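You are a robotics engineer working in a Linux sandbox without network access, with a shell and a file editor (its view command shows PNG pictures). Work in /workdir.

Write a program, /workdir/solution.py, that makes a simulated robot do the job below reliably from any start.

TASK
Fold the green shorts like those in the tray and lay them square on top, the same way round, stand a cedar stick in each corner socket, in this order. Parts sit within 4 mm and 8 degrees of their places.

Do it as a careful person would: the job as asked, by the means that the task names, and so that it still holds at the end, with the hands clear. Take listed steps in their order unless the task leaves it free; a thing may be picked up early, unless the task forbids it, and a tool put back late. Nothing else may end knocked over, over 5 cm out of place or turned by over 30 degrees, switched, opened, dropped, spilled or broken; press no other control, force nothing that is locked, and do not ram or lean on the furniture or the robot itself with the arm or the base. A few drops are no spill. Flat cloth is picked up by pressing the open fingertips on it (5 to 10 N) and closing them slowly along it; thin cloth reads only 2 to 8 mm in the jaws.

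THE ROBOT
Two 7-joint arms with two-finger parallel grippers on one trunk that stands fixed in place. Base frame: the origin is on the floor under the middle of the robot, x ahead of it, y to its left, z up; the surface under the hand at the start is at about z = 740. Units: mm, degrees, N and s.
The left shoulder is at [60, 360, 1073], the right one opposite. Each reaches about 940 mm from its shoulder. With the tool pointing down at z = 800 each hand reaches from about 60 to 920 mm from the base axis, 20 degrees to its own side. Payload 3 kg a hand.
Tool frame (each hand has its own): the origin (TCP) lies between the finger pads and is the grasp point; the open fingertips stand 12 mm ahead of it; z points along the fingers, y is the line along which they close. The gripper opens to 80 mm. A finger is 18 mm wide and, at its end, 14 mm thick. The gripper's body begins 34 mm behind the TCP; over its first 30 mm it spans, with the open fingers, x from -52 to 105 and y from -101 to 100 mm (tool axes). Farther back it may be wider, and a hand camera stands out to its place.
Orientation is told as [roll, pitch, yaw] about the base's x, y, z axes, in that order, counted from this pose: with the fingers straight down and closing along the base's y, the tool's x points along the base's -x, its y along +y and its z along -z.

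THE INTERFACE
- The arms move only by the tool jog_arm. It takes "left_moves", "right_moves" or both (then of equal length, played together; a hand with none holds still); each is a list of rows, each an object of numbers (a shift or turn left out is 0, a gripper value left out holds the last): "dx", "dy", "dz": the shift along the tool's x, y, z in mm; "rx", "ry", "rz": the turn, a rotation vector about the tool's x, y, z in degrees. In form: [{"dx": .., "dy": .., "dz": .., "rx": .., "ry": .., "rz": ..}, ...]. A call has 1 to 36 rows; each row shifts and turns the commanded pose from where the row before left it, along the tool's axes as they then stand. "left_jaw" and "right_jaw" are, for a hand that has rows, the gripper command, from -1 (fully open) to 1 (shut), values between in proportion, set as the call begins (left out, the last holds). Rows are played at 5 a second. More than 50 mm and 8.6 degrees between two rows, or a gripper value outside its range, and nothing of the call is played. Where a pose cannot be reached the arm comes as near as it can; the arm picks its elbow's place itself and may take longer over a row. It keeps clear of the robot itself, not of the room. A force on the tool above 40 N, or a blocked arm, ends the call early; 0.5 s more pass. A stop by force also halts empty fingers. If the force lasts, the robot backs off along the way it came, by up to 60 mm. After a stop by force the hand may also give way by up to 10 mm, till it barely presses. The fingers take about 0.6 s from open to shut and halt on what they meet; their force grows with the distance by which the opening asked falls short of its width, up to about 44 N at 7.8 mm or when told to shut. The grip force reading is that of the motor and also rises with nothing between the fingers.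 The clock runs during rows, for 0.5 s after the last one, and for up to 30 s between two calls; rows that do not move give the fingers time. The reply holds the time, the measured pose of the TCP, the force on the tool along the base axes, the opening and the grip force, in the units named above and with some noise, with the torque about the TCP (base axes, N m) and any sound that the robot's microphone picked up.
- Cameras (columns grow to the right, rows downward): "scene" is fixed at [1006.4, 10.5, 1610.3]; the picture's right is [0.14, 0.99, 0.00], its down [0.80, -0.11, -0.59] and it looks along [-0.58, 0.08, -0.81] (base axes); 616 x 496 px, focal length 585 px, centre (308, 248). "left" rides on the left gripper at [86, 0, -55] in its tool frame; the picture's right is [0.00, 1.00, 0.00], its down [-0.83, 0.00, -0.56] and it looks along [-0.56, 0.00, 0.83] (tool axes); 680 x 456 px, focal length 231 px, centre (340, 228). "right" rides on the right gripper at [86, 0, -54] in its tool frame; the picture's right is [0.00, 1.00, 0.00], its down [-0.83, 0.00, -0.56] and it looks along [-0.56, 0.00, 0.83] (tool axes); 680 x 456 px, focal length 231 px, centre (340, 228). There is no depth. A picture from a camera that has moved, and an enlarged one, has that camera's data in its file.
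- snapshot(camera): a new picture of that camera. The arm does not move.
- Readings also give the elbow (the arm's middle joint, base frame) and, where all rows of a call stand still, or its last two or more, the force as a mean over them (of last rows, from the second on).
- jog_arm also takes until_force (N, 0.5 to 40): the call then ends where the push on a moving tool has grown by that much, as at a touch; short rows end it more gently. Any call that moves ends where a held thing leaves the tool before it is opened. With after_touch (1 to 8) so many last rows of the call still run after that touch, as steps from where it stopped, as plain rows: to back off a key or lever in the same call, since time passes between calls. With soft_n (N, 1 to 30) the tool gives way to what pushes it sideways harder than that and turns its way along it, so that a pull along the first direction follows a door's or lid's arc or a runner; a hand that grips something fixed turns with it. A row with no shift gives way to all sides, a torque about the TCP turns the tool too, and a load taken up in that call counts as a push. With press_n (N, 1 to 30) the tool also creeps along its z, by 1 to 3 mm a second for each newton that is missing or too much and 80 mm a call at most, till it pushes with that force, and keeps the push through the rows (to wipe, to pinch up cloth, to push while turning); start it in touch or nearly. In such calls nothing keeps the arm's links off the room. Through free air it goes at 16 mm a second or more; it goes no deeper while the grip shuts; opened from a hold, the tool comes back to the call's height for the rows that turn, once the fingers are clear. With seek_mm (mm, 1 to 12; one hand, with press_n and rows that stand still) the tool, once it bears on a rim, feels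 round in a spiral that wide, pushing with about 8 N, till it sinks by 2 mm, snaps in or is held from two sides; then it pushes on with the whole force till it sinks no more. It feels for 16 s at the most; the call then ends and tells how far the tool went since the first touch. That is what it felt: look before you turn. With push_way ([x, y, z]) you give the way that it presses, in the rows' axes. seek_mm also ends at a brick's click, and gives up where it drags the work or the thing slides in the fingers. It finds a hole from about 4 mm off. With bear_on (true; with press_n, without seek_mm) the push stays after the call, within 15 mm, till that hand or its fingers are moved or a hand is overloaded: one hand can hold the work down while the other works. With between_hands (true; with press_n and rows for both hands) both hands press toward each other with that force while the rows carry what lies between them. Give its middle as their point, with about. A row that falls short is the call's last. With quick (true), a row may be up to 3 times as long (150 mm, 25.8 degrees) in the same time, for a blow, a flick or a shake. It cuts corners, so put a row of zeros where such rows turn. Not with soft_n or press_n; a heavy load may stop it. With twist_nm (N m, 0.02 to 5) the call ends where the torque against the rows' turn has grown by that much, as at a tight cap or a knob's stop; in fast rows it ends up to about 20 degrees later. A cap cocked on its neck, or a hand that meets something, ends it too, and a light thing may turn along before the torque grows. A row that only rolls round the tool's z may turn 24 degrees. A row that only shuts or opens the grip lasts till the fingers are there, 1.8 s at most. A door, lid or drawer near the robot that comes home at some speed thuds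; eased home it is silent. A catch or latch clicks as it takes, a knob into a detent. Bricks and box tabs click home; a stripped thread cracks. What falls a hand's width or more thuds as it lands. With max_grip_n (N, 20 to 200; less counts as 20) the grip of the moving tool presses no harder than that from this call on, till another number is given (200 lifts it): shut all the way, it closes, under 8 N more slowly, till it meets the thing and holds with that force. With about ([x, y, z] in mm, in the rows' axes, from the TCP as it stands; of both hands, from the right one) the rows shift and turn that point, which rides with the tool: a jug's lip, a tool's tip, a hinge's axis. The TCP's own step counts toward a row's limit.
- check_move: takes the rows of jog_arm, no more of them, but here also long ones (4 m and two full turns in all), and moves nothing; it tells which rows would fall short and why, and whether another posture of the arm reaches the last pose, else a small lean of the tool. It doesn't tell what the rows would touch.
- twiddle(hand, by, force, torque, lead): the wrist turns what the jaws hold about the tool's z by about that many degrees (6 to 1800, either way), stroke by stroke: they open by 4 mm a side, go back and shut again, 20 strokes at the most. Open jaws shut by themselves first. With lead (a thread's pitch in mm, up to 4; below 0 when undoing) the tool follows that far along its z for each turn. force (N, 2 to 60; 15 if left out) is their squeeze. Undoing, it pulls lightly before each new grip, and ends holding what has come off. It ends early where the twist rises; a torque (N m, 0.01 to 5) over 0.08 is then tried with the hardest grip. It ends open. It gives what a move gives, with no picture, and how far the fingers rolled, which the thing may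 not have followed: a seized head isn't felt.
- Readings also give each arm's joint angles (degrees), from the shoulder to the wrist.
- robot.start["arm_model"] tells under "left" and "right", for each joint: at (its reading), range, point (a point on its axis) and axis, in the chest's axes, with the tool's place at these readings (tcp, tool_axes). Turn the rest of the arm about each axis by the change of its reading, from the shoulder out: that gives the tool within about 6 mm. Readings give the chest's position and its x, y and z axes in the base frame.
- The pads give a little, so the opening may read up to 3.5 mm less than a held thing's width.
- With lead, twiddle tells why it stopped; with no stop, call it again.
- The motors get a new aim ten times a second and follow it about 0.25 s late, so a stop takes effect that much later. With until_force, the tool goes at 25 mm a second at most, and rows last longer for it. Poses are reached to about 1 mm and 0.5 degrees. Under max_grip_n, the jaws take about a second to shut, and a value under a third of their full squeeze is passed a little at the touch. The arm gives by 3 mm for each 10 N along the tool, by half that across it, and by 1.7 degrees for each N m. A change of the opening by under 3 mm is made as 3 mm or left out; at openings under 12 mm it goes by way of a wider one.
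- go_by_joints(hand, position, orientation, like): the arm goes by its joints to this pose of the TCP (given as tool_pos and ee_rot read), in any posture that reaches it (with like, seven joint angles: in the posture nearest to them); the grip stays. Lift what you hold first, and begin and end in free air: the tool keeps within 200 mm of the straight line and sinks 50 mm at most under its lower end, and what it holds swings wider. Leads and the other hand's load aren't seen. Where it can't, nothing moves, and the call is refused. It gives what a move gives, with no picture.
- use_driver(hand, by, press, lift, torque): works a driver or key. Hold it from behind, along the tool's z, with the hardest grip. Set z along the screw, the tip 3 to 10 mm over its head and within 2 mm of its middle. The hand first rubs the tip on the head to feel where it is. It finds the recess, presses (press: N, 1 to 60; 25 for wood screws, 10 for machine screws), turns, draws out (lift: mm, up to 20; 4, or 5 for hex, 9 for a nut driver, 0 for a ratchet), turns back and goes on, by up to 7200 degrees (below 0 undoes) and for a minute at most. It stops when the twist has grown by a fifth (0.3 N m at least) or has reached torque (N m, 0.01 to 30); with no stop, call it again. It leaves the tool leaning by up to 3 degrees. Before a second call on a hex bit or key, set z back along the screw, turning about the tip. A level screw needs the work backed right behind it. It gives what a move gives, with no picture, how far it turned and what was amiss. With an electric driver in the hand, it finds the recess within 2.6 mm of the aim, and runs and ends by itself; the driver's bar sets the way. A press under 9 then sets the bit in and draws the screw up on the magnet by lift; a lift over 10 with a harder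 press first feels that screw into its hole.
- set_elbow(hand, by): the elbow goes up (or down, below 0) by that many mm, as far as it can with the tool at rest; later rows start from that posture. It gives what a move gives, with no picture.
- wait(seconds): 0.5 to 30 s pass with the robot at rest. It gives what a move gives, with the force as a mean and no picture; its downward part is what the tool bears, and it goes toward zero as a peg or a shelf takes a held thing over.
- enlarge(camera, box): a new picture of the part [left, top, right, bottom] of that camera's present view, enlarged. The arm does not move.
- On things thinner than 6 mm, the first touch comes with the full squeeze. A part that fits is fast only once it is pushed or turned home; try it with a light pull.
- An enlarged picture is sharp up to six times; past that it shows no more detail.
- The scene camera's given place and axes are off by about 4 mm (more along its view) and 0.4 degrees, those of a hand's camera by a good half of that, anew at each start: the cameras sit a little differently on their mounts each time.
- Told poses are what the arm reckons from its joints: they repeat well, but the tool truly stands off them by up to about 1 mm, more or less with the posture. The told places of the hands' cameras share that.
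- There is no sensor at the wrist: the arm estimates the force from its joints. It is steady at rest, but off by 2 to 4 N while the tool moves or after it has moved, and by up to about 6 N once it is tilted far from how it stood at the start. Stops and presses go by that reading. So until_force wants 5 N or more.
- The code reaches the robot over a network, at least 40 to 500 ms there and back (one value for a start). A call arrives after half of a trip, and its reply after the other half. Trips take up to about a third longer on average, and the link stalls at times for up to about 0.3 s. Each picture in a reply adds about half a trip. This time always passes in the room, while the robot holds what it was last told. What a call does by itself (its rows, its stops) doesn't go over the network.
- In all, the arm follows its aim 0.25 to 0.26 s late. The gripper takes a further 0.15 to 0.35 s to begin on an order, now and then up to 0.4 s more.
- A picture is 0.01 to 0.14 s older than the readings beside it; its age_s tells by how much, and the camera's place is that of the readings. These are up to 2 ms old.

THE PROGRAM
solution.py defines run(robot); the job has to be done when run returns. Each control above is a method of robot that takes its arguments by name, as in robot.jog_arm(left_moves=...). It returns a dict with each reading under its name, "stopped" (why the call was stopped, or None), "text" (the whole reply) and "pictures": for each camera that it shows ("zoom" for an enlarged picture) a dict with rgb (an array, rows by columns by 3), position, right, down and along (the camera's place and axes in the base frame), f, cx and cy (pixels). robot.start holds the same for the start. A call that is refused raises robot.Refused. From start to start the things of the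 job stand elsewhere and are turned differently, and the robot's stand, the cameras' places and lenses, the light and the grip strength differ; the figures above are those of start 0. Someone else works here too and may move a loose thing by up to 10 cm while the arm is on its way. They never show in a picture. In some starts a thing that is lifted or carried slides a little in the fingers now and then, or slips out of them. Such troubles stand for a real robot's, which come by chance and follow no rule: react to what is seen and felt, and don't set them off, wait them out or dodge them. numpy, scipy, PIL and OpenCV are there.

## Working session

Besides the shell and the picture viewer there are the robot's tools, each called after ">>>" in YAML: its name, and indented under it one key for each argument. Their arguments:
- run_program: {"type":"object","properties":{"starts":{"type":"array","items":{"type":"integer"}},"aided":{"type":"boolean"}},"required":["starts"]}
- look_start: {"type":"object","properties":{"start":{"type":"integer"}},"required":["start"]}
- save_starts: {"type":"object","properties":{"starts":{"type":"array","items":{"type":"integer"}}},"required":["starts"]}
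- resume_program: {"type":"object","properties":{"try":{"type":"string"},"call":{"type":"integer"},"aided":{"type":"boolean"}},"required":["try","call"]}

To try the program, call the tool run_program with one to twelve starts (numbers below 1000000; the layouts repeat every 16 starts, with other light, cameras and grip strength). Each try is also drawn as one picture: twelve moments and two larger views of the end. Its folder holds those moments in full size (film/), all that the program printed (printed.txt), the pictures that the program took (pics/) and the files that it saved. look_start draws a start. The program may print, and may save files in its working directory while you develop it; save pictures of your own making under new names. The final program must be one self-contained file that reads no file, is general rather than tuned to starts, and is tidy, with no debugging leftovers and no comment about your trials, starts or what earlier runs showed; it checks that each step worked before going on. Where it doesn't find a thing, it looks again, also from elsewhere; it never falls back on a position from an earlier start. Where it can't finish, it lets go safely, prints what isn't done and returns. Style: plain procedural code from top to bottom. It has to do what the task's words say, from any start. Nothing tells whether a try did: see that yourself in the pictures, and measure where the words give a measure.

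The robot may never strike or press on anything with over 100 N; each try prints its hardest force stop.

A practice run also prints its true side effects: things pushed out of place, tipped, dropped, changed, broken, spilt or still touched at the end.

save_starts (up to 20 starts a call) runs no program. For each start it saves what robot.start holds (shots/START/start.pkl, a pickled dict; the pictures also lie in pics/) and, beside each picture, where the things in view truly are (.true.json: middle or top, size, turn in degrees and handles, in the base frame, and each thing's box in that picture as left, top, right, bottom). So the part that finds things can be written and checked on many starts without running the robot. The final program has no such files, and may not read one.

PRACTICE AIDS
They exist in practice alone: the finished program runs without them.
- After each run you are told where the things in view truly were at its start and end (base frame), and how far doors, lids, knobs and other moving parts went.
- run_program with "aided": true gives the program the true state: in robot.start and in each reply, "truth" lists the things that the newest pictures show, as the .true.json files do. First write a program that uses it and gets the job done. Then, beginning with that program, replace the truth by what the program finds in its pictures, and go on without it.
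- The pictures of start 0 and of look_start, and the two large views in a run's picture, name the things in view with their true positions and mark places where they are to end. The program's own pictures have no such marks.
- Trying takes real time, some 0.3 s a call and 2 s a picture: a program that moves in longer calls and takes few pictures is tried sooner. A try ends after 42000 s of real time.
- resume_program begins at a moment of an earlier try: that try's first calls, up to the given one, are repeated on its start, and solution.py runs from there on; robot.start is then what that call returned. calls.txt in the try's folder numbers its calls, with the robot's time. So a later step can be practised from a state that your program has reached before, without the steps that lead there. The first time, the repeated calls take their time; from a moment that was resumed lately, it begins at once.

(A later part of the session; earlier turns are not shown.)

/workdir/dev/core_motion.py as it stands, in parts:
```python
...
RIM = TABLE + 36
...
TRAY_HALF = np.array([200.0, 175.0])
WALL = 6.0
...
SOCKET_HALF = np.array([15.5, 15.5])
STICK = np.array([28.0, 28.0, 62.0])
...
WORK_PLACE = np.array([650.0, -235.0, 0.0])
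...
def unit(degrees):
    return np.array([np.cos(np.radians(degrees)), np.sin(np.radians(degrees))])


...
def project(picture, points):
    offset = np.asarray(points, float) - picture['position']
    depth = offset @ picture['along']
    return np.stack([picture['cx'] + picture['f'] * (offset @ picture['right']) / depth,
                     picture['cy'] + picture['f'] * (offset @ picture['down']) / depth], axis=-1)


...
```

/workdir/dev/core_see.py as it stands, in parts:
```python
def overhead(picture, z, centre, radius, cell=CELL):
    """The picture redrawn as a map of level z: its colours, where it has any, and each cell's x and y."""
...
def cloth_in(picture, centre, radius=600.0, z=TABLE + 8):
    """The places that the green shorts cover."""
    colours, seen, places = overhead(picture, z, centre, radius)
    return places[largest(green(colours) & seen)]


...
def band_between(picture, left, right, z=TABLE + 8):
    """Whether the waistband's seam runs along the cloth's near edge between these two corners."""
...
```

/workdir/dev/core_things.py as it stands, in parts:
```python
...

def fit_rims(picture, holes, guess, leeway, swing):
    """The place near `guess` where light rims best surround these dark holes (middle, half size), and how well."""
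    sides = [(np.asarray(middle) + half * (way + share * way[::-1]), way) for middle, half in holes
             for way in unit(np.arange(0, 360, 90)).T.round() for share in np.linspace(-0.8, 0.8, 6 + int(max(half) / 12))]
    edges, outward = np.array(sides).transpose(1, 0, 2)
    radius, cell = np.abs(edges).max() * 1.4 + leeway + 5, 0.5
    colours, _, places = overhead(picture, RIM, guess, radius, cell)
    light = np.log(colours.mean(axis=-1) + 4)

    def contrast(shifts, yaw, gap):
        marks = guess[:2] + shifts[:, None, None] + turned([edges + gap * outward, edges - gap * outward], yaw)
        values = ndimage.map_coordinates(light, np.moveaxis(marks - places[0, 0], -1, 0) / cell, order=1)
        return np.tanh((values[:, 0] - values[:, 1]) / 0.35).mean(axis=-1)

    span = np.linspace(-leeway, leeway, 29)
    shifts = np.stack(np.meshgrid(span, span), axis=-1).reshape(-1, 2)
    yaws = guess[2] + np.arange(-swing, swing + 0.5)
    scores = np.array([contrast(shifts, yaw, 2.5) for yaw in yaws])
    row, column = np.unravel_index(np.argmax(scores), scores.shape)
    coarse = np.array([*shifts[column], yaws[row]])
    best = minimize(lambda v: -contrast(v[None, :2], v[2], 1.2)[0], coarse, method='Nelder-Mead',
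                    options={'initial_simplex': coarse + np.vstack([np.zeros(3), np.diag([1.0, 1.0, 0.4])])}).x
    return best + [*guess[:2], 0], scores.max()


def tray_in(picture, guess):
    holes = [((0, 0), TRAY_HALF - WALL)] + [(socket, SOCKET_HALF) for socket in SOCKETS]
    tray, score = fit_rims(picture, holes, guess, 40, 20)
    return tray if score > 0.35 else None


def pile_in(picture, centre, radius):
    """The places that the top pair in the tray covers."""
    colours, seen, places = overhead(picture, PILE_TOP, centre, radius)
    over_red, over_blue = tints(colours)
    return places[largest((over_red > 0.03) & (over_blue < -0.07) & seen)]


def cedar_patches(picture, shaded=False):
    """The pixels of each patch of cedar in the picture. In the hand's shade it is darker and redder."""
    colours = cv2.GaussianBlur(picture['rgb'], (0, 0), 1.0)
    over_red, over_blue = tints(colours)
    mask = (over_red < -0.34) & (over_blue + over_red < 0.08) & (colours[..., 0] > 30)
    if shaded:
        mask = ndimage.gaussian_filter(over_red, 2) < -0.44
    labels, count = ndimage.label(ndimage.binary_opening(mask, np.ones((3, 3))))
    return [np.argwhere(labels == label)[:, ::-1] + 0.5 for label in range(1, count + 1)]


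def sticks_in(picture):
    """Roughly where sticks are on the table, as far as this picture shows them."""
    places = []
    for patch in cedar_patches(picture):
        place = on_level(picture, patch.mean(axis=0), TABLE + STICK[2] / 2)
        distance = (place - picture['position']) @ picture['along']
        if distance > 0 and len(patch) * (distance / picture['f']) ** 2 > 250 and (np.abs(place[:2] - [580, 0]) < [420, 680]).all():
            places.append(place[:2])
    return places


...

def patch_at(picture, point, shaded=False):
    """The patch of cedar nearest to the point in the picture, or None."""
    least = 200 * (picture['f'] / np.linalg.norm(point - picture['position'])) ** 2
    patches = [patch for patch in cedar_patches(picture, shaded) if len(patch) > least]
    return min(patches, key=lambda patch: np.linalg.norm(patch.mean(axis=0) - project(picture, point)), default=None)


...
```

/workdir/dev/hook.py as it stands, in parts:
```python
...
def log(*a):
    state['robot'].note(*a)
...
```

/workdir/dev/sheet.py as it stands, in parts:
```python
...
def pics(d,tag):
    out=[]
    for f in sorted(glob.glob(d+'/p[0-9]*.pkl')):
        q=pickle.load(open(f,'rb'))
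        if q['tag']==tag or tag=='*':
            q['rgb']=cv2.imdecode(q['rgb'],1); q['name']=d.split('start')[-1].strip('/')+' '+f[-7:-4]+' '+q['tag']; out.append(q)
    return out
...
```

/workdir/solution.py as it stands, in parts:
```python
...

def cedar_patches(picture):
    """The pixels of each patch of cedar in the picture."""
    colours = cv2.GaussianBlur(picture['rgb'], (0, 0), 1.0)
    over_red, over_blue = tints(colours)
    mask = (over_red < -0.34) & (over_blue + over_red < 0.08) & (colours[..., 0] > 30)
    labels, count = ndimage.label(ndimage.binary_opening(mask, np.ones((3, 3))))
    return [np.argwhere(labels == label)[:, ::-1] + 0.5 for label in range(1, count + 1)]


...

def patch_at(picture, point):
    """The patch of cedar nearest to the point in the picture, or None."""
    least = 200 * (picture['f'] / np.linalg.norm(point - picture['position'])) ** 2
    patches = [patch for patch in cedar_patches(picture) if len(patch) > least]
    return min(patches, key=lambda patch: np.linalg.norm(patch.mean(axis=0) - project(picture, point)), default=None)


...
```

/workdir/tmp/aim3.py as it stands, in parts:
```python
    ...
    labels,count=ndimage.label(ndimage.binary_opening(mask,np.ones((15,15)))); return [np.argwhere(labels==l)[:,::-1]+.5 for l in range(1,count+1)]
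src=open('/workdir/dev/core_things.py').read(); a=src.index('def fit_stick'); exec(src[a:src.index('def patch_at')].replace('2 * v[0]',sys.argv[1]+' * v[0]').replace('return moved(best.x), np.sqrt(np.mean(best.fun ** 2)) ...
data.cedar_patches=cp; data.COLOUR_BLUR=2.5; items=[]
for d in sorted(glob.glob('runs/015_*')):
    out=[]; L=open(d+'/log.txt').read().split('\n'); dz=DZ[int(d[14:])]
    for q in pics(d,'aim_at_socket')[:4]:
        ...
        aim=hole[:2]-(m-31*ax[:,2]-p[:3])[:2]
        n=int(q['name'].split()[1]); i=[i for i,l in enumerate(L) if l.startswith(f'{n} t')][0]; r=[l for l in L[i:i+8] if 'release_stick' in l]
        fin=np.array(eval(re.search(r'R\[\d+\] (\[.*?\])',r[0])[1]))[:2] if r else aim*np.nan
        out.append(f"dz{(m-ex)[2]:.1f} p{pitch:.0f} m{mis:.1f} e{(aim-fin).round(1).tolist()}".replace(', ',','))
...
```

```bash
cd /workdir && python dev/sheet.py tmp/a.png 8 220 aim_at_socket:0,aim_at_socket:1 runs/015_*
```

```text
(no output)
```

View /workdir/tmp/a.png

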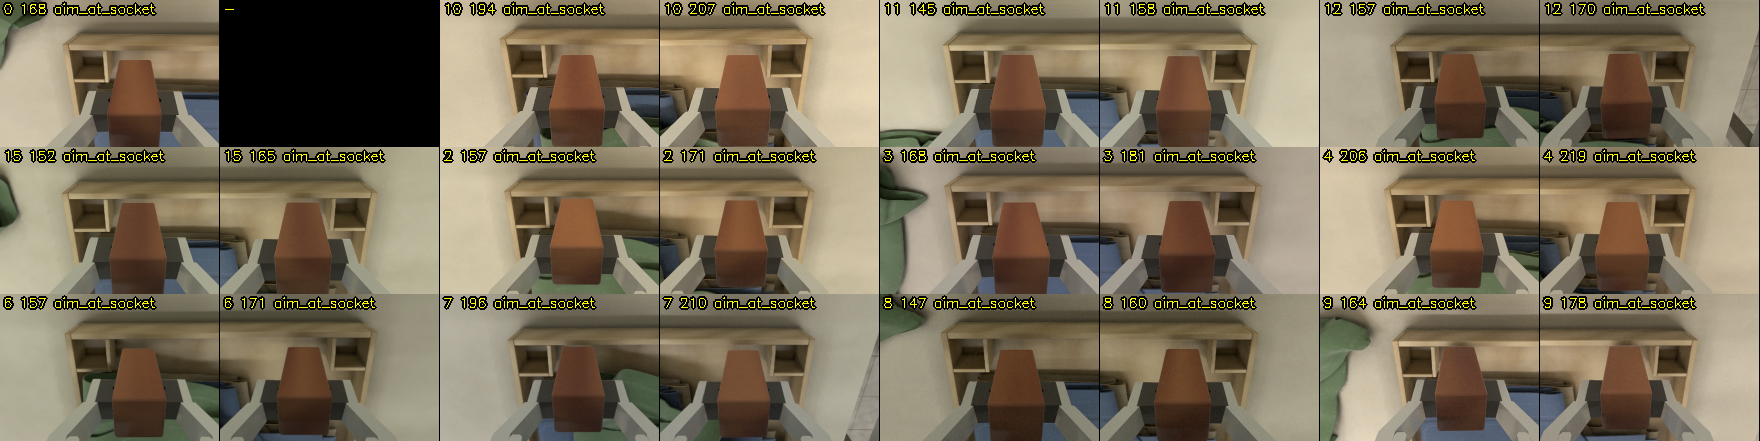

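```bash
cd /workdir && python - <<'E'
import re
s=open('dev/core_things.py').read()
a=s.index('def fit_rims'); b=s.index('def tray_in')
s=s[:a]+'''def fit_edges(picture, edges, outward, guess, leeway, swing):
    """The place near `guess` where these edge points are best lighter outward than inward, and how well."""
    light = np.log(cv2.GaussianBlur(picture['rgb'], (0, 0), 1.0)[..., 1] + 4.0)

    def contrast(shifts, yaw, gap):
        marks = np.array([edges + gap * outward, edges - gap * outward]) @ Rotation.from_euler('z', yaw, degrees=True).as_matrix().T
        pixels = project(picture, marks + np.pad(guess[:2] + shifts, ((0, 0), (0, 1)))[:, None, None])
        values = ndimage.map_coordinates(light, np.moveaxis(pixels[..., ::-1], -1, 0) - 0.5, order=1)
        return np.tanh((values[:, 0] - values[:, 1]) / 0.35).mean(axis=-1)

    span = np.linspace(-leeway, leeway, 29)
    shifts = np.stack(np.meshgrid(span, span), axis=-1).reshape(-1, 2)
    yaws = guess[2] + np.arange(-swing, swing + 0.5)
    scores = np.array([contrast(shifts, yaw, 2.5) for yaw in yaws])
    row, column = np.unravel_index(np.argmax(scores), scores.shape)
    coarse = np.array([*shifts[column], yaws[row]])
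    best = minimize(lambda v: -contrast(v[None, :2], v[2] if swing else guess[2], 1.2)[0], coarse, method='Nelder-Mead',
                    options={'initial_simplex': coarse + np.vstack([np.zeros(3), np.diag([1.0, 1.0, 0.4])])}).x
    return best + [*guess[:2], 0], scores.max()


def fit_rims(picture, holes, guess, leeway, swing):
    """Fits the light rims round these dark holes (middle, half size) of the tray."""
    sides = [([*(middle + half * (way + share * way[::-1])), RIM], [*way, 0]) for middle, half in holes
             for way in unit(np.arange(0, 360, 90)).T.round() for share in np.linspace(-0.8, 0.8, 6 + int(max(half) / 12))]
    return fit_edges(picture, *np.array(sides).transpose(1, 0, 2), guess, leeway, swing)


def fit_foot(picture, foot, yaw):
    """Fits the dark lower end of a held stick, of which the hand's camera sees one face."""
    half = STICK[0] / 2
    sides = [([-half, y, foot[2]], [-1, 0, 0]) for y in np.linspace(-10, 10, 12)]
    sides += [([-half, half * side, foot[2] + z], [0, side, 0]) for z in np.linspace(3, 24, 6) for side in (-1, 1)]
    return fit_edges(picture, *np.array(sides).transpose(1, 0, 2), np.array([*foot[:2], yaw]), 9, 0)


'''+s[b:]
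s=s.replace('''def cedar_patches(picture, shaded=False):
    """The pixels of each patch of cedar in the picture. In the hand's shade it is darker and redder."""''','''def cedar_patches(picture):
    """The pixels of each patch of cedar in the picture."""''')
s=s.replace('''    if shaded:
        mask = ndimage.gaussian_filter(over_red, 2) < -0.44
''','').replace('def patch_at(picture, point, shaded=False):','def patch_at(picture, point):').replace('cedar_patches(picture, shaded)','cedar_patches(picture)')
s=s.replace("holes = [((0, 0), TRAY_HALF - WALL)]","holes = [(0, TRAY_HALF - WALL)]")
open('dev/core_things.py','w').write(s)
E
cat > tmp/aim4.py <<'E'
import sys,re; sys.path.insert(0,'/workdir/tmp'); import data; from data import *
DZ={10:1.1,11:3.4,12:-2.8,15:3.8,2:-1.1,3:4.9,7:-2.3,9:-3.9,8:3.6,4:0.8,6:-2.8,0:0}
items=[];E=[]
for d in sorted(glob.glob('runs/015_*')):
    out=[]; L=open(d+'/log.txt').read().split('\n'); dz=DZ[int(d[14:])]
    for q in pics(d,'aim_at_socket')[:4]:
        q['position']=q['position']-np.array([0,0,dz])
        p=q['hands']['right']; foot=p[:3]-[0,0,51]
        f,fs=fit_foot(q,foot,p[3])
        so=p[:2]+[0,46*np.sign(p[1]+235)]
        hole,sc=fit_rims(q,[(0,SOCKET_HALF)],np.array([*so,p[3]-180]),10,0)
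        aim=hole[:2]-(f[:2]-p[:2])
        n=int(q['name'].split()[1]); i=[i for i,l in enumerate(L) if l.startswith(f'{n} t')][0]; r=[l for l in L[i:i+8] if 'release_stick' in l]
        fin=np.array(eval(re.search(r'R\[\d+\] (\[.*?\])',r[0])[1]))[:2] if r else aim*np.nan
        out.append(f"{fs:.2f} {sc:.2f} f{(f[:2]-p[:2]).round(1).tolist()} e{(aim-fin).round(1).tolist()}".replace(', ',',')); E.append(aim-fin)
    print(d[14:],' | '.join(out))
print(np.nanmedian(E,axis=0),np.nanstd(E,axis=0))
E
python tmp/aim4.py
```

```text
0 0.93 0.98 f[-5.9,2.4] e[-3.0,1.9]
10 0.92 0.99 f[-0.8,0.5] e[0.7,-0.7] | 0.91 0.99 f[-1.3,2.2] e[0.3,-0.5] | 0.47 0.99 f[-0.9,-5.8] e[0.8,6.1] | 0.69 0.99 f[-0.8,-1.4] e[-2.7,2.6]
11 0.90 1.00 f[-2.1,-0.8] e[1.9,0.2] | 0.93 0.99 f[-1.8,0.3] e[0.6,1.0] | 0.51 0.99 f[11.7,6.7] e[-12.4,-7.4] | 0.52 0.98 f[11.2,-6.3] e[-11.3,6.8]
12 0.66 0.98 f[-2.3,-0.2] e[0.5,-0.0] | 0.92 0.99 f[-2.7,0.4] e[0.5,-0.6] | 0.89 1.00 f[5.4,4.0] e[nan,nan] | 0.74 1.00 f[4.0,6.9] e[nan,nan]
15 0.94 0.99 f[-2.0,-0.2] e[0.1,-1.5] | 0.91 0.99 f[-0.4,1.0] e[0.9,1.7] | 0.71 0.99 f[11.0,6.7] e[-10.9,-7.7] | 0.60 0.99 f[11.1,-6.5] e[-9.8,7.9]
2 0.51 0.97 f[7.4,3.1] e[-7.2,-2.5] | 0.90 0.98 f[-0.6,1.6] e[-0.2,0.3] | 0.78 1.00 f[8.0,7.3] e[-9.7,-6.1] | 0.74 0.99 f[8.3,-5.6] e[-9.5,12.3]
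3 0.95 0.97 f[0.3,-1.4] e[0.7,-2.3] | 0.98 0.98 f[1.1,0.3] e[0.9,1.2] | 0.54 1.00 f[10.8,2.9] e[-8.6,-5.8] | 0.48 0.99 f[13.1,-7.0] e[-12.0,6.3]
4 0.51 0.99 f[9.2,4.1] e[-8.4,-3.7] | 0.87 0.99 f[-2.0,1.3] e[0.5,-0.4] | 0.79 1.00 f[11.2,7.1] e[-11.5,-0.8] | 0.70 0.99 f[10.5,-6.7] e[-8.8,7.3]
6 0.71 0.93 f[7.2,7.4] e[-8.1,-15.7] | 0.95 0.98 f[-1.0,0.2] e[-1.6,-3.3] | 0.81 1.00 f[11.2,4.4] e[-16.4,-3.6] | 0.85 0.40 f[9.1,4.6] e[-8.7,-3.7]
7 0.71 0.99 f[-0.9,7.2] e[0.3,-5.0] | 0.81 0.99 f[-3.6,0.7] e[0.4,1.5] | 0.83 0.99 f[6.6,7.0] e[-7.2,-6.9] | 0.73 0.99 f[6.8,-6.1] e[-4.9,4.5]
8 0.94 0.98 f[-0.6,0.5] e[-0.0,-1.2] | 0.96 0.99 f[-0.1,1.8] e[2.3,7.4] | 0.45 1.00 f[4.8,8.3] e[5.1,-9.1] | 0.55 1.00 f[9.5,-3.6] e[-9.1,5.2]
9 0.85 1.00 f[2.2,1.7] e[-1.5,-1.3] | 0.82 1.00 f[-1.5,-0.6] e[0.8,-0.5] | 0.58 0.97 f[8.0,2.7] e[-7.1,-2.6] | 0.58 0.99 f[-0.6,0.2] e[-1.0,-2.1]
[-1.62310718 -0.55628772] [5.29801775 5.20400264]
```

```bash
cd /workdir && cat dev/plans.py dev/packs.py; grep -h "^# pile" runs/015_*/log.txt | head -4; python dev/plans.py tmp/a.png 4 440 380 fold_along runs/015_*; python dev/packs.py tmp/b.png 4 440 inspect:0 runs/015_*
```

```text
# usage: plans.py out cols px radius tag[:i],.. rundirs : overhead views round the cloth, true corners marked (H red, W blue, N yellow)
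import sys; sys.path.insert(0,'/workdir/dev'); from sheet import *
exec(open('/workdir/dev/core_motion.py').read()+open('/workdir/dev/core_see.py').read())
R=float(sys.argv[4]); px=int(sys.argv[3]); items=[]
for d in sys.argv[6:]:
    for t in sys.argv[5].split(','):
        ps=pics(d,t.split(':')[0]); i=int((t+':0').split(':')[1])
        if len(ps)<=i: items.append((np.zeros((px,px,3),np.uint8),'-')); continue
        p=ps[i]; z=785 if t.startswith('end') else 748; P=cloth_in(p,(600,100),700,z); c=(P.min(0)+P.max(0))/2 if len(P) else np.array([600,200.]); cell=2*R/px
        im=np.ascontiguousarray(overhead(p,z,c,R,cell)[0][:px,:px])
        for g in p['truth'] or []:
            if 'own_corners' in g:
                for q,col in zip(g['own_corners']+[g['neck']],[(255,0,0)]*2+[(0,80,255)]*2+[(255,255,0)]):
                    cv2.circle(im,(int((q[1]-c[1]+R)/cell),int((q[0]-c[0]+R)/cell)),3,col,-1)
        items.append((im,p['name']))
sheet(sys.argv[1],int(sys.argv[2]),px,items)
# usage: packs.py out cols px tag:i rundirs : overhead views of the packet with the blue outline (cyan) and the true pile box (white)
import sys; sys.path.insert(0,'/workdir/tmp'); from data import *
px=int(sys.argv[3]); items=[]; R=215
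for d in sys.argv[5:]:
  ft=pics(d,'find_tray')
  for tg in sys.argv[4].split(','):
    t,i=tg.split(':'); ps=pics(d,t)
    if not -len(ps)<=int(i)<len(ps): continue
    p=ps[int(i)]; b=[f for f in ft if f['name'].split()[1]<p['name'].split()[1]][-1]
    B=pile_in(b,WORK_PLACE[:2],260); c=(B.min(0)+B.max(0))/2; cell=2*R/px
    im=np.ascontiguousarray(overhead(p,790,c,R,cell)[0][:px,:px]); P=cloth_in(p,c,260,790)-c
    m=np.zeros((px,px),np.uint8); ij=((B-c+R)/cell).astype(int); m[ij[:,0],ij[:,1]]=1; m=cv2.morphologyEx(m,cv2.MORPH_CLOSE,np.ones((5,5)))
    cv2.drawContours(im,cv2.findContours(m,0,2)[0],-1,(0,255,255),1)
    cv2.rectangle(im,(int((R-158.5)/cell),int((R-139)/cell)),(int((R+158.5)/cell),int((R+139)/cell)),(255,255,255),1)
    g=T(p,'green shorts')
    for g in g:
        for q,col in zip(g['own_corners']+[g['neck']],[(255,0,0)]*2+[(0,80,255)]*2+[(255,255,0)]): cv2.circle(im,(int((q[1]-c[1]+R)/cell),int((q[0]-c[0]+R)/cell)),3,col,-1)
    print(p['name'],'blue',np.ptp(B,axis=0),'green',P.min(0),P.max(0),np.ptp(P,axis=0),g and g.get('size'))
    items.append((im,p['name']))
sheet(sys.argv[1],int(sys.argv[2]),px,items)
# pile [653.2, -229.3] [266.0, 300.0] [652.0, -233.0, 770.0]
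# pile [645.5, -227.3] [264.0, 300.0] [650.0, -228.0, 770.0]
# pile [650.3, -230.6] [268.0, 302.0] [651.0, -233.0, 770.0]
# pile [650.8, -229.8] [262.0, 296.0] [651.0, -234.0, 770.0]
10 179 inspect blue [264. 300.] green [-144. -164.] [116. 160.] [260. 324.] None
12 142 inspect blue [262. 296.] green [-138. -170.] [134. 162.] [272. 332.] None
2 142 inspect blue [262. 298.] green [-134. -174.] [150. 164.] [284. 338.] None
4 191 inspect blue [264. 300.] green [-164. -166.] [142. 158.] [306. 324.] None
6 142 inspect blue [266. 300.] green [-144. -150.] [164. 168.] [308. 318.] None
7 181 inspect blue [262. 300.] green [-138. -134.] [174. 172.] [312. 306.] None
```

View /workdir/tmp/a.png

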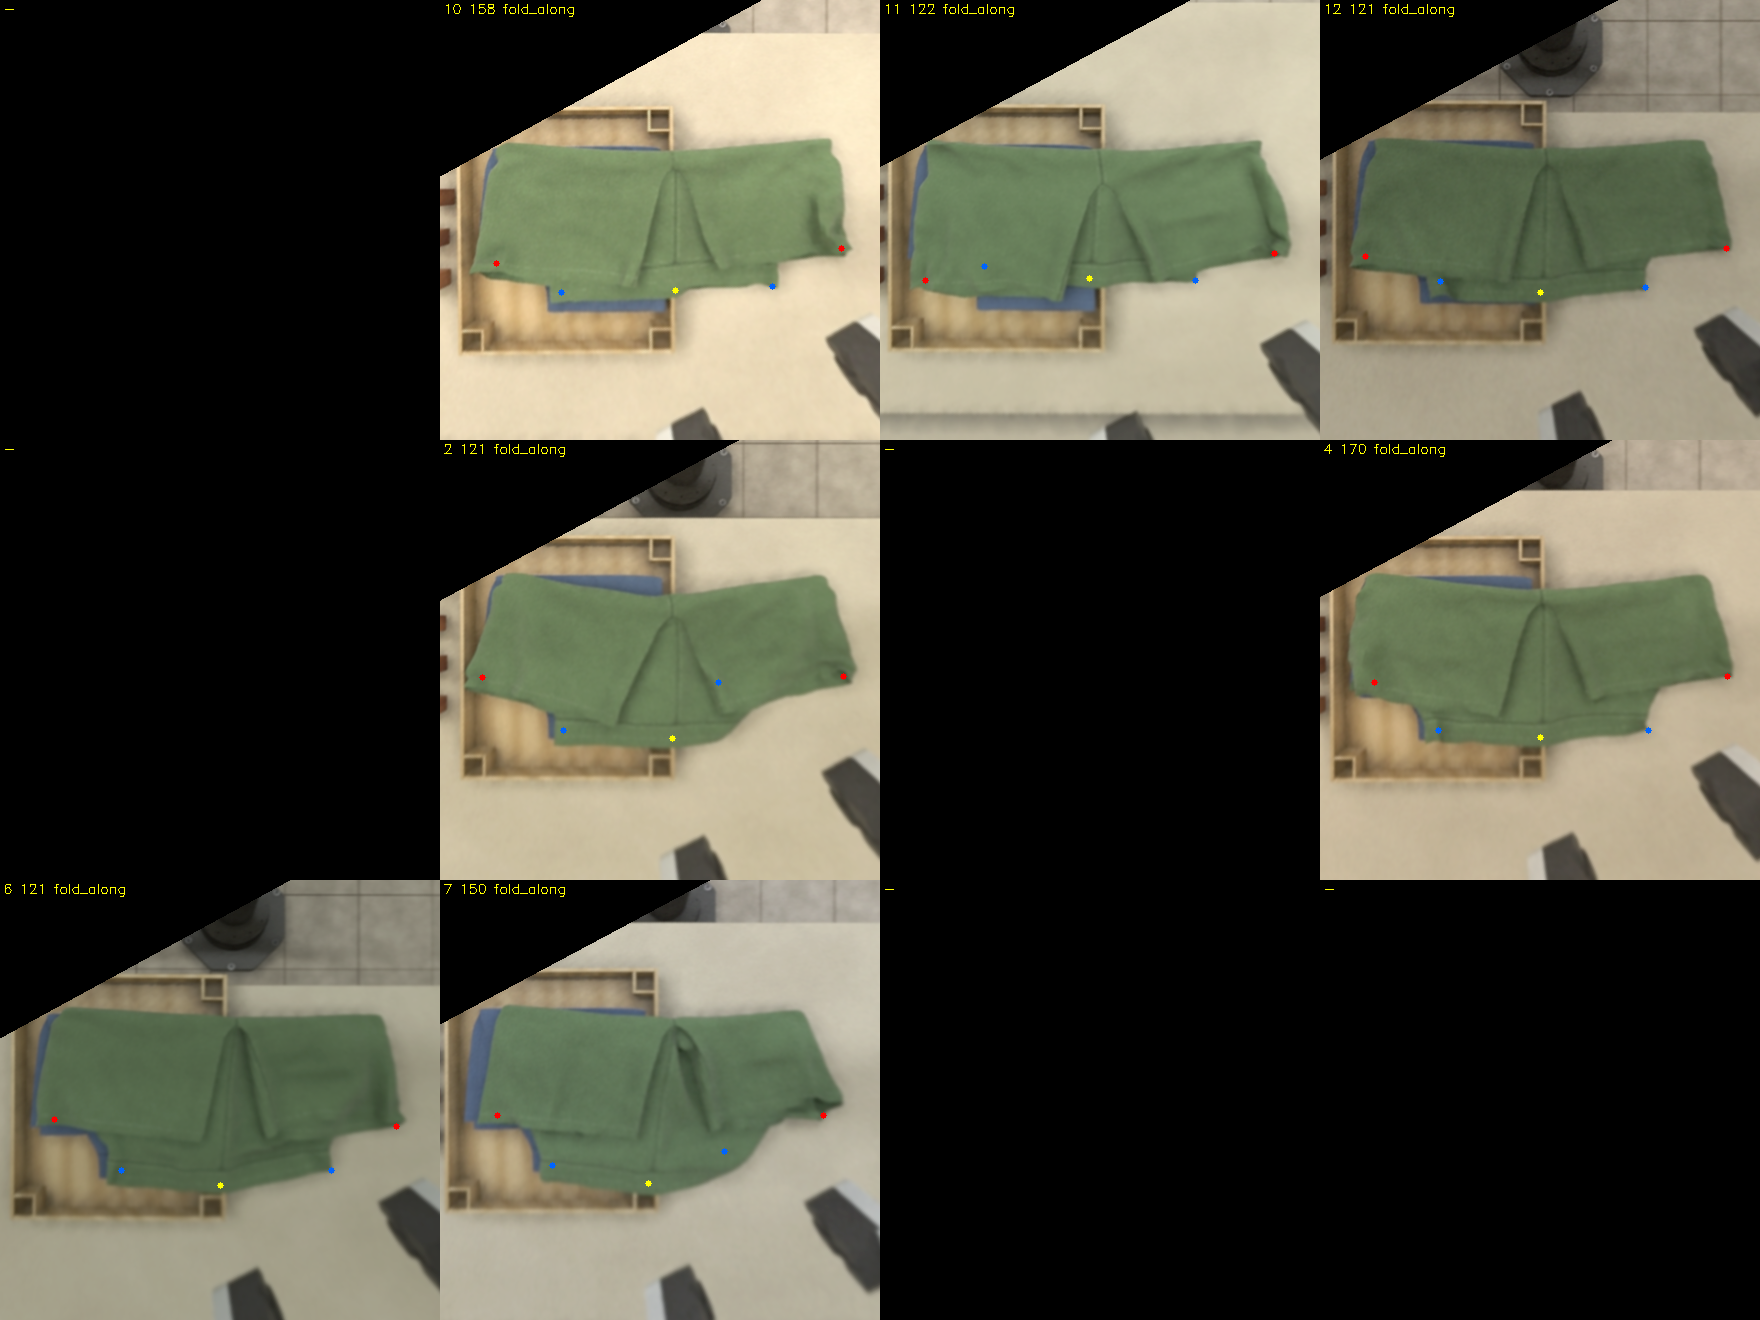

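View /workdir/tmp/b.png

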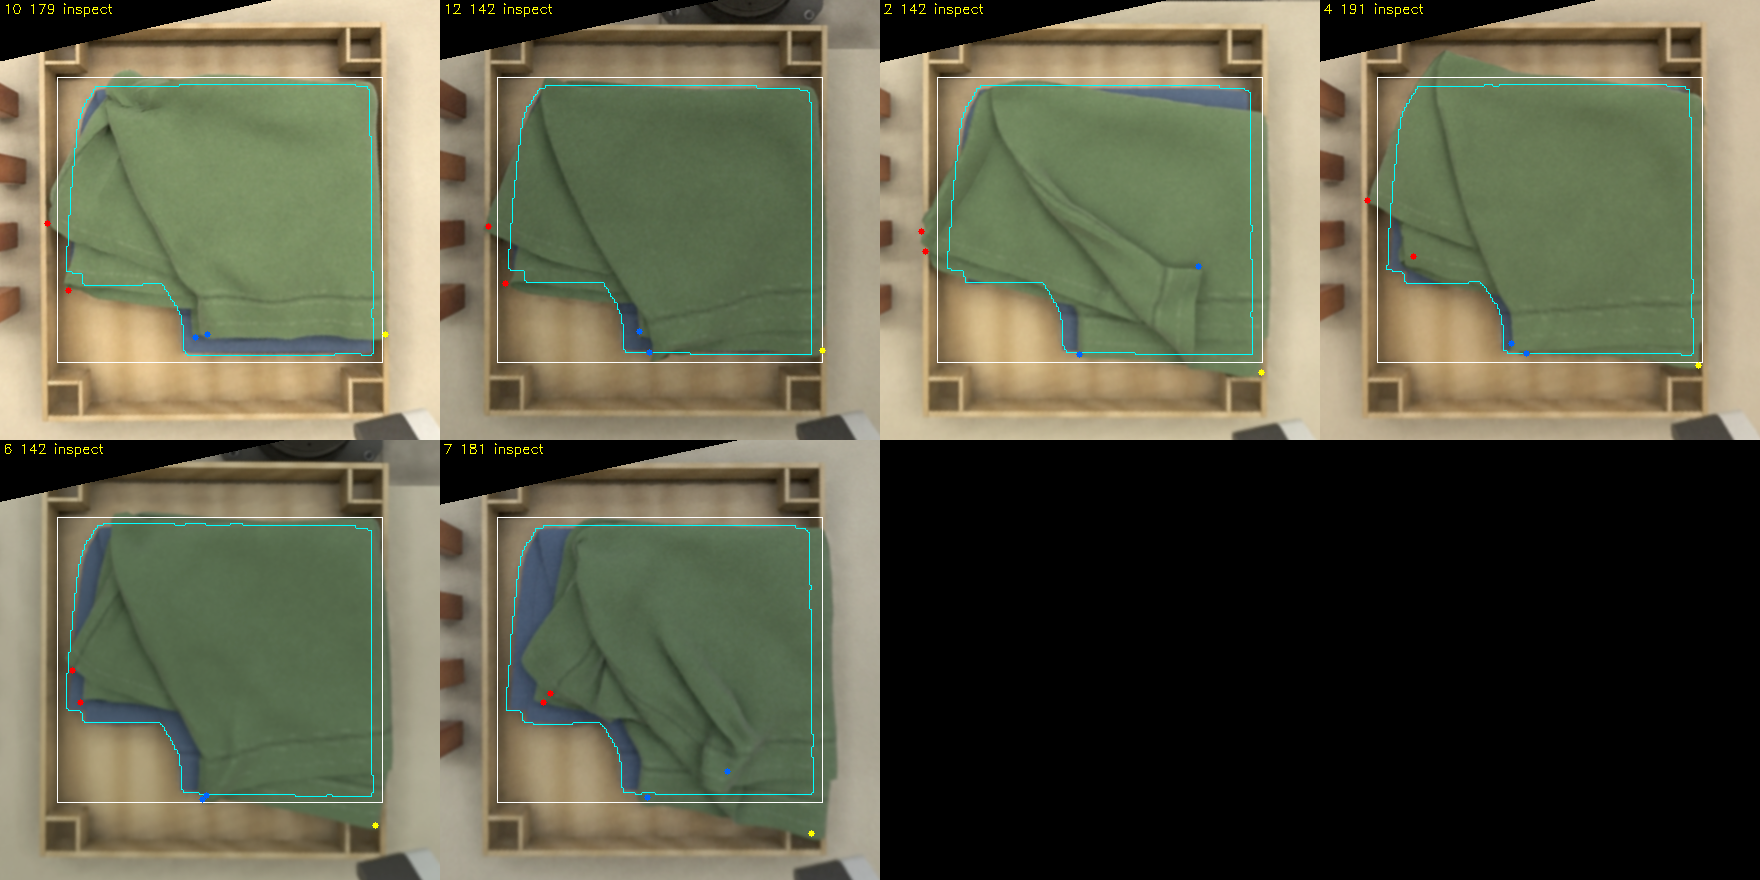

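```bash
cd /workdir && cat dev/kin.py dev/fake.py tmp/f10.py; for s in 11 10; do grep -E "fold_along>" runs/015_start$s/log.txt | head -14 | sed -E 's/\{[^}]*\}//; s/F\[[^]]*\]//g' | cut -c1-210; done
```

```text
import numpy as np, pickle
from scipy.spatial.transform import Rotation as Rot
from scipy.optimize import least_squares
st = pickle.load(open('/workdir/shots/0/start.pkl','rb'))
M = st['arm_model']; CH = np.array([0,0,1073.])
def rod(a,t):
    K=np.array([[0,-a[2],a[1]],[a[2],0,-a[0]],[-a[1],a[0],0]]); return np.eye(3)+np.sin(t)*K+(1-np.cos(t))*K@K
def fk(h,q,full=False):
    m=M[h]; R=np.eye(3); t=np.zeros(3); P=[];A=[]
    for i in range(7):
        a=np.array(m['axis'][i]); a/=np.linalg.norm(a); p=np.array(m['point'][i])
        P.append(R@p+t+CH); A.append(R@a)
        Ri=rod(a,np.radians(q[i]-m['at'][i]))
        t=t+R@(p-Ri@p); R=R@Ri
    T=np.array(m['tool_axes']).T
    out=(R@np.array(m['tcp'])+t+CH, R@T)
    return out+(np.array(P),np.array(A)) if full else out
def ik(h,p,R,q0=None,margin=3,iters=120):
    m=M[h]; q=np.array(m['at'] if q0 is None else q0,float); lo,hi=np.array(m['range']).T; lo=lo+margin; hi=hi-margin
    for it in range(iters):
        x,Q,P,A=fk(h,q,True)
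        e=np.r_[(p-x)/300,Rot.from_matrix(R@Q.T).as_rotvec()]
        if np.linalg.norm(e)<3e-4: break
        J=np.vstack([np.cross(A,x-P).T/300,A.T])
        w=np.ones(7)
        for k in range(2):
            Jw=J*w; d=w*(Jw.T@np.linalg.solve(Jw@Jw.T+2e-3*np.eye(6),e))
            d=np.degrees(d); d*=min(1,12/np.abs(d).max())
            bad=((q+d>hi)|(q+d<lo))
            if not bad.any(): break
            w[bad]=0.02
        q=np.clip(q+d,lo,hi)
    return q,np.linalg.norm(e[:3])*300,np.degrees(np.linalg.norm(e[3:]))
def axes(z,xh):
    z=np.array(z,float); z/=np.linalg.norm(z); x=np.array(xh,float); x-=z*(x@z); x/=np.linalg.norm(x)
    return np.column_stack([x,np.cross(z,x),z])
if __name__=='__main__':
    for z in (800,):
      for tilt in (0,15,25,35,45,55):
        t=np.radians(tilt); out=[]
        for name,xh,q7 in (('camtop',[1,0,1],-164),('camside',[0,1,0],-74),('camnear',[-1,0,0],16)):
            R=axes([np.sin(t),0,-np.cos(t)],xh); q=np.array([0,30,0,90,0,90,q7]); best=0
            for r in range(740,930,4):
                q,e,a=ik('right',np.array([60+r,-360,z]),R,q)
                if e<1 and a<.5: best=r; qb=q.round()
                elif best: break
            out.append((name,best))
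        print(z,tilt,out,qb)
# kinematic stand-in: checks rows, reach and joint limits offline (no physics)
import sys,pickle,json,numpy as np,os
sys.path.insert(0,'/workdir/dev'); import kin
from scipy.spatial.transform import Rotation as Rot
class Refused(Exception): pass
class Fake:
    Refused=Refused
    def __init__(s,k):
        s.start=pickle.load(open(f'/workdir/shots/{k}/start.pkl','rb')); th={}
        for c in ('scene','left','right'):
            for t in json.load(open(f'/workdir/shots/{k}/pics/000_{c}.true.json'))['things']: th[(t['name'],tuple(t['centre']))]=t
        s.start['truth']=list(th.values()); s.r=dict(s.start); s.r['pictures']={}
        s.q={h:np.array(s.start[h+'_joint angles']) for h in ('left','right')}
    def jog_arm(s,**kw):
        n=0; Q={h:[] for h in ('left','right')}
        for h in ('left','right'):
            if h+'_moves' not in kw: continue
            p=np.array(s.r[h+'_tool_pos'],float); R=Rot.from_euler('xyz',s.r[h+'_ee_rot'],degrees=True).as_matrix()@np.diag([-1.,1,-1]); worst=(0,0); n=len(kw[h+'_moves']); assert 1<=n<=36
            for row in kw[h+'_moves']:
                d=np.array([row.get(k,0) for k in('dx','dy','dz')]); w=np.array([row.get(k,0) for k in('rx','ry','rz')],float)
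                assert np.linalg.norm(d)<=50 and (np.linalg.norm(w)<=8.6 or (abs(w[2])<=24 and not w[:2].any() and not d.any())),row
                p=p+R@d; R=R@Rot.from_rotvec(w,degrees=True).as_matrix()
                s.q[h],e,a=kin.ik(h,p,R,s.q[h],iters=40); worst=max(worst,(round(e),round(a))); Q[h].append(s.q[h])
            if worst[0]>2 or worst[1]>1: print('   SHORT',h,worst,p.round(),s.q[h].round())
            s.r[h+'_tool_pos']=p.round(1).tolist(); s.r[h+'_ee_rot']=Rot.from_matrix(R@np.diag([-1.,1,-1])).as_euler('xyz',degrees=True).round(2).tolist(); s.r[h+'_joint angles']=s.q[h].tolist()
            if h+'_jaw' in kw: s.r[h+'_grip_width']=max(3,(1-kw[h+'_jaw'])*40)
        g=min((gap(*[Q[h][i] if Q[h] else s.q[h] for h in Q]),i) for i in range(n))
        if g[0]<25: print('   CLOSE',g,n,s.r['left_tool_pos'],s.r['right_tool_pos'])
        s.r['clock']=round(s.r['clock']+n*.2+.8,1); return dict(s.r)
    def go_by_joints(s,hand,position,orientation,like):
        print('   BYJOINTS',hand,np.round(position),s.q[hand].round())
        s.q[hand],e,a=kin.ik(hand,np.array(position),Rot.from_euler('xyz',orientation,degrees=True).as_matrix()@np.diag([-1.,1,-1]),like)
        s.r[hand+'_tool_pos']=position; s.r[hand+'_ee_rot']=orientation; s.r[hand+'_joint angles']=s.q[hand].tolist(); return dict(s.r)
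    def snapshot(s,camera):
        s.r['clock']=round(s.r['clock']+.4,1); return dict(s.r,pictures={camera:s.start['pictures'][camera]})
    def enlarge(s,camera,box):
        s.r['clock']=round(s.r['clock']+.4,1); return dict(s.r,pictures={'zoom':s.start['pictures'][camera]})

def balls(h,q):
    x,R,P,A=kin.fk(h,q,True); out=[]
    for a,b,r in ((P[1],P[3],65),(P[3],P[5],58),(P[5],P[6],52),(x-R[:,2]*250,x-R[:,2]*110,48),(x-R[:,2]*66-R[:,1]*72,x-R[:,2]*66+R[:,1]*72,33),(x-R[:,2]*70,x-R[:,2]*70+R[:,0]*85,25),(x,x-R[:,2]*40,18)):
        out+=[[*(a+(b-a)*t),r] for t in np.linspace(0,1,9)]
    return np.array(out)
def gap(ql,qr):
    a,b=balls('left',ql),balls('right',qr); return round((np.linalg.norm(a[:,None,:3]-b[None,:,:3],axis=2)-a[:,None,3]-b[None,:,3]).min())
import sys,os; sys.path.insert(0,'/workdir/dev'); os.makedirs('/workdir/tmp/fk',exist_ok=True); os.chdir('/workdir/tmp/fk')
from fake import Fake
import cv2, numpy as np
src=open('/workdir/solution.py').read()
def poly(pts):
    m=np.zeros((1000,1000),np.uint8); cv2.fillPoly(m,[(np.array(pts)/2+[0,400]).astype(np.int32)],1); j,i=np.nonzero(m); return np.c_[i*2.,j*2.-800]
def caller(n=2):
    f=sys._getframe(n); out=[]
    while f: out.append(f.f_code.co_name); f=f.f_back
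    return out
for k in map(int,sys.argv[1:]):
    ns={}; exec(src,ns); r=Fake(k); print('start',k); u=ns['unit']
    T=lambda n:[t for t in r.start['truth'] if t['name']==n]
    g=T('green shorts')[0]; tray=np.array([*T('storage tray')[0]['centre'][:2],0.]); edge=tray[0]-320
    sticks=[np.array([*t['centre'][:2],t['yaw']],float) for t in T('cedar stick')]
    W={'held':None,'last':''}
    oj=r.jog_arm
    def jog(**kw):
        c=[n for n in caller() if n in('survey','park_stick','slide_tray','find_tray','pick_up_shorts','take_first_corner','take_second_corner','lay_by_corners','spread_shorts','open_legs','take_side_seams','lay_folded_across','fold_along','smooth','inspect','socket_stick','fill_sockets','run')][0]
        if c!=W['last']: print(' .'+c[:9],end=''); W['last']=c
        p0=ns['pose_of']('right'); out=oj(**kw); p1=np.array(out['right_tool_pos'])
        if kw.get('right_jaw')==1 and W['held'] is None:
            near=[s for s in sticks if np.linalg.norm(s[:2]-p1[:2])<15]
            if c=='slide_tray':
                W['held']='tray'; r.r['left_grip_width']=r.r['right_grip_width']=28 if near else 6
            elif near and c in('park_stick','socket_stick'):
                W['held']=near[0]; r.r['right_grip_width']=28
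        elif kw.get('right_jaw',1)<1: W['held']=None
        if W['held'] is not None:
            if kw.get('right_jaw')==1 and not isinstance(W['held'],str): r.r['right_grip_width']=28
            if isinstance(W['held'],str):
                d=p1[:2]-p0[:2]
                for s in sticks:
                    if (np.abs(s[:2]-tray[:2])<[200,175]).all(): s[:2]+=d
                tray[:2]+=d
            else:
                W['held'][:2]=p1[:2]; W['held'][2]+=out['right_ee_rot'][2]-p0[3]
        return dict(r.r)
    r.jog_arm=jog
    ns['pile_in']=lambda pic,c,rad:poly([tray[:2]+q for q in([133,150],[133,-150],[-133,-150],[-133,150])])
    ns['tray_in']=lambda pic,guess:tray.copy()
    ns['table_edge']=lambda pic,t:edge
    ns['sticks_in']=lambda pic:[s[:2].copy() for s in sticks]
    def stick_at(pic,xy):
        s=min(sticks,key=lambda s:np.linalg.norm(s[:2]-xy)); return np.array([*s[:2],771.]),ns['Rotation'].from_euler('z',s[2],degrees=True).as_matrix()
    ns['stick_at']=stick_at
    ns['seated']=lambda pic,t,so:any(np.linalg.norm(s[:2]-tray[:2]-so)<8 for s in sticks)
    ns['fit_rims']=lambda pic,h,guess,a,b:(guess,1)
    ns['patch_at']=lambda *a:1
    ns['fit_stick']=lambda pic,patch,st,h,l:(st,0)
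    def cloth_in(pic,c,**k):
        cs=caller(); c=np.array(c,float)
        if 'pick_up_shorts' in cs: c=np.array(g['centre'][:2]); return poly([c+[190,0],c+[0,100],c-[100,0],c-[0,100]])
        if 'take_first_corner' in cs: return poly([c-u(70)*150,c+u(20)*150,c+u(120)*150])
        if 'take_second_corner' in cs: return poly([c-u(70)*60,c+u(20)*150,c+u(120)*150])
        if 'spread_shorts' in cs: return poly([c+[-90,185],c+[-100,-185],c+[250,-280],c+[250,280]])
        if 'take_side_seams' in cs: return poly([c+[-235,185],c+[-235,-185],c+[220,-300],c+[220,300]])
        if 'fold_along' in cs: return poly([c+q for q in ([-135,262],[50,310],[55,210],[140,178],[140,-185],[50,-213],[45,-303],[-135,-267])])
        return poly([c+[100,0],c+[0,100],c-[100,0],c-[0,100]])
    ns['cloth_in']=cloth_in; ns['G']=lambda:g; cnt=[0]
    def band(*a):
        cnt[0]+=1; return cnt[0]>1
    ns['band_between']=band
    ns['true']=lambda n:T(n)
    ns['run'](r); print(r.r['clock'])
121 t=287.8 jog_arm <fold_along>  | R[11] [639.3, -48.5, 1148.7] [0.0, 12.0, 28.0]  w40.2 q[8, 32, 30, 63, -14, 100, 7]
122 t=287.8 snapshot <fold_along>  tag=fold_along TRUE H[[747, -368, 783], [699, 236, 763]] W[[746, 99, 747], [723, -265, 783]] N[743, -84, 780] top801.0 open0.55
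123 t=293.5 jog_arm <fold_along>  | R[22] [699.5, -1.9, 959.8] [0.2, 0.1, -170.0]  w40.2 q[-3, 51, 49, 75, -39, 71, -142]
124 t=295.9 jog_arm <pinch_fold_along>  | R[8] [685.2, 245.1, 847.3] [-8.9, 24.3, -156.8]  w46.2 q[24, 77, 43, 46, -54, 43, -143]
125 t=298.7 jog_arm <pinch_fold_along>  | R[4] [685.8, 244.8, 762.1] [-9.0, 24.7, -157.2]  w46.2 q[39, 88, 13, 27, -17, 38, -156]
126 t=300.3 jog_arm <pinch_fold_along>  | R[4] [685.9, 244.8, 762.1] [-9.0, 24.8, -157.2]  w46.2 q[40, 89, 13, 26, -17, 38, -156]
127 t=302.5 jog_arm <pinch_fold_along>  | R[5] [685.3, 245.3, 759.5] [-9.6, 24.8, -157.5]  w2.5 q[39, 88, 14, 27, -17, 37, -156] !! right hand out of reach, approached as far as the arm can: row 3 (row 3: the a
128 t=304.0 jog_arm <pinch_fold_along>  | R[3] [685.5, 245.1, 785.1] [-9.4, 24.6, -157.5]  w2.5 q[38, 79, 12, 40, -16, 34, -154]
129 t=306.8 jog_arm <fold_along>  | R[10] [658.0, 96.2, 795.6] [-9.8, 0.3, 144.5]  w2.5 q[32, 52, 5, 82, -2, 35, -106]
130 t=309.4 jog_arm <pinch_fold_along>  | L[9] [524.0, 208.6, 852.8] [-0.9, 11.3, 86.4]  w36.0 q[40, 13, -21, 140, 35, 27, 74] !! left hand out of reach, approached as far as the arm can: row 9 (row 9: the arm 
157 t=361.4 jog_arm <fold_along>  | R[11] [632.9, -44.6, 1148.1] [-0.2, 11.8, 28.8]  w40.4 q[8, 30, 30, 65, -13, 98, 7]
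158 t=361.4 snapshot <fold_along>  tag=fold_along TRUE H[[686, 233, 768], [711, -364, 799]] W[[761, -251, 785], [751, 114, 756]] N[758, -55, 778] top812.0 open0.56
159 t=366.7 jog_arm <fold_along>  | R[22] [693.8, 0.8, 960.1] [0.1, -0.3, -169.5]  w40.4 q[-3, 50, 49, 76, -38, 71, -142]
160 t=368.9 jog_arm <pinch_fold_along>  | R[8] [677.2, 230.8, 847.0] [-9.1, 24.4, -157.4]  w46.4 q[20, 72, 41, 56, -55, 39, -139]
161 t=370.3 jog_arm <pinch_fold_along>  | R[4] [675.3, 230.6, 761.3] [-8.5, 24.9, -156.7]  w46.2 q[25, 82, 38, 48, -55, 35, -140]
162 t=371.8 jog_arm <pinch_fold_along>  | R[4] [675.0, 230.7, 761.2] [-8.4, 25.0, -156.6]  w46.4 q[25, 82, 38, 48, -55, 35, -140]
163 t=374.6 jog_arm <pinch_fold_along>  | R[5] [676.2, 232.2, 757.4] [-9.0, 24.8, -156.9]  w2.8 q[25, 83, 38, 46, -54, 35, -141]
164 t=375.8 jog_arm <pinch_fold_along>  | R[3] [675.7, 232.1, 783.5] [-9.0, 24.6, -156.8]  w2.8 q[24, 79, 38, 50, -54, 36, -140]
165 t=378.4 jog_arm <fold_along>  | R[10] [652.8, 97.7, 795.7] [-9.8, 0.2, 143.7]  w2.8 q[10, 59, 34, 81, -39, 41, -86]
166 t=380.8 jog_arm <pinch_fold_along>  | L[9] [518.0, 196.0, 847.2] [-0.6, 11.8, 88.1]  w36.0 q[42, 14, -22, 140, 38, 27, 75]
167 t=382.7 jog_arm <pinch_fold_along>  | L[4] [518.1, 195.5, 757.9] [-0.5, 12.3, 88.0]  w36.0 q[23, 28, -1, 135, 47, 16, 65]
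168 t=384.1 jog_arm <pinch_fold_along>  | L[4] [517.8, 194.8, 755.6] [-0.5, 12.3, 88.1]  w36.0 q[23, 28, -1, 135, 47, 16, 64]
169 t=386.7 jog_arm <pinch_fold_along>  | L[5] [518.8, 193.5, 755.8] [-0.6, 12.6, 87.9]  w5.4 q[23, 28, 0, 135, 47, 16, 64]
170 t=388.1 jog_arm <pinch_fold_along>  | L[3] [517.3, 194.0, 783.0] [-0.6, 12.2, 87.8]  w5.0 q[25, 23, -3, 137, 43, 18, 68]
```

```bash
cd /workdir && cat > tmp/neat.py <<'E'
import sys; sys.path.insert(0,'/workdir/tmp'); from data import *
from scipy.spatial import cKDTree
items=[]
for d in sys.argv[1:]:
  ft=pics(d,'find_tray')
  for p in pics(d,'inspect'):
    b=[f for f in ft if f['name'].split()[1]<p['name'].split()[1]][-1]
    B=pile_in(b,WORK_PLACE[:2],260); c=(B.min(0)+B.max(0))/2
    P=cloth_in(p,c,260,790)
    col,seen,pl=overhead(p,795,c,150); L=np.log(col[...,1]+4.)
    g=ndimage.gaussian_gradient_magnitude(L,1.2); r=pl-c
    panel=(np.abs(r[...,0]+20)<85)&(r[...,1]<135)&(r[...,1]>-25+0.42*r[...,0])
    # band: groove along y at far end
    cx=P[np.abs(P[:,1]-c[1]-65)<40][:,0].max()
    print(p['name'],(P.min(0)-B.min(0)).round(),(P.max(0)-B.max(0)).round(),'out',cKDTree(B).query(P)[0].max().round(),'bare',cKDTree(P).query(B)[0].max().round(),'crease',np.percentile(g[panel],[98,99.5]).round(3),(g[panel]>0.03).sum(),
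      band_between(p,np.array([cx,c[1]]),np.array([cx,c[1]+145]),797))
E
python tmp/neat.py runs/015_*
```

```text
10 179 inspect [-12. -14.] [-16.  10.] out 20.0 bare 22.0 crease [0.025 0.032] 59 True
10 185 inspect [-14. -18.] [-14. -14.] out 24.0 bare 24.0 crease [0.095 0.128] 447 True
12 142 inspect [ -7. -22.] [ 3. 14.] out 24.0 bare 23.0 crease [0.016 0.02 ] 9 False
12 148 inspect [-11. -22.] [1. 2.] out 24.0 bare 8.0 crease [0.039 0.063] 291 False
2 142 inspect [ -3. -25.] [19. 15.] out 27.0 bare 22.0 crease [0.065 0.088] 717 False
2 148 inspect [ -7. -27.] [25.  9.] out 29.0 bare 25.0 crease [0.018 0.022] 16 False
4 191 inspect [-32. -16.] [10.  8.] out 34.0 bare 16.0 crease [0.013 0.016] 0 False
4 197 inspect [-30. -16.] [12.  8.] out 32.0 bare 16.0 crease [0.012 0.014] 0 False
6 142 inspect [-11.   0.] [31. 18.] out 31.0 bare 25.0 crease [0.012 0.014] 0 False
6 148 inspect [-11.   0.] [35.  8.] out 35.0 bare 24.0 crease [0.02  0.029] 29 False
7 181 inspect [-7. 16.] [43. 22.] out 44.0 bare 41.0 crease [0.096 0.135] 613 True
7 187 inspect [ -7. -16.] [ 49. -42.] out 51.0 bare 46.0 crease [0.1   0.126] 1001 True
```

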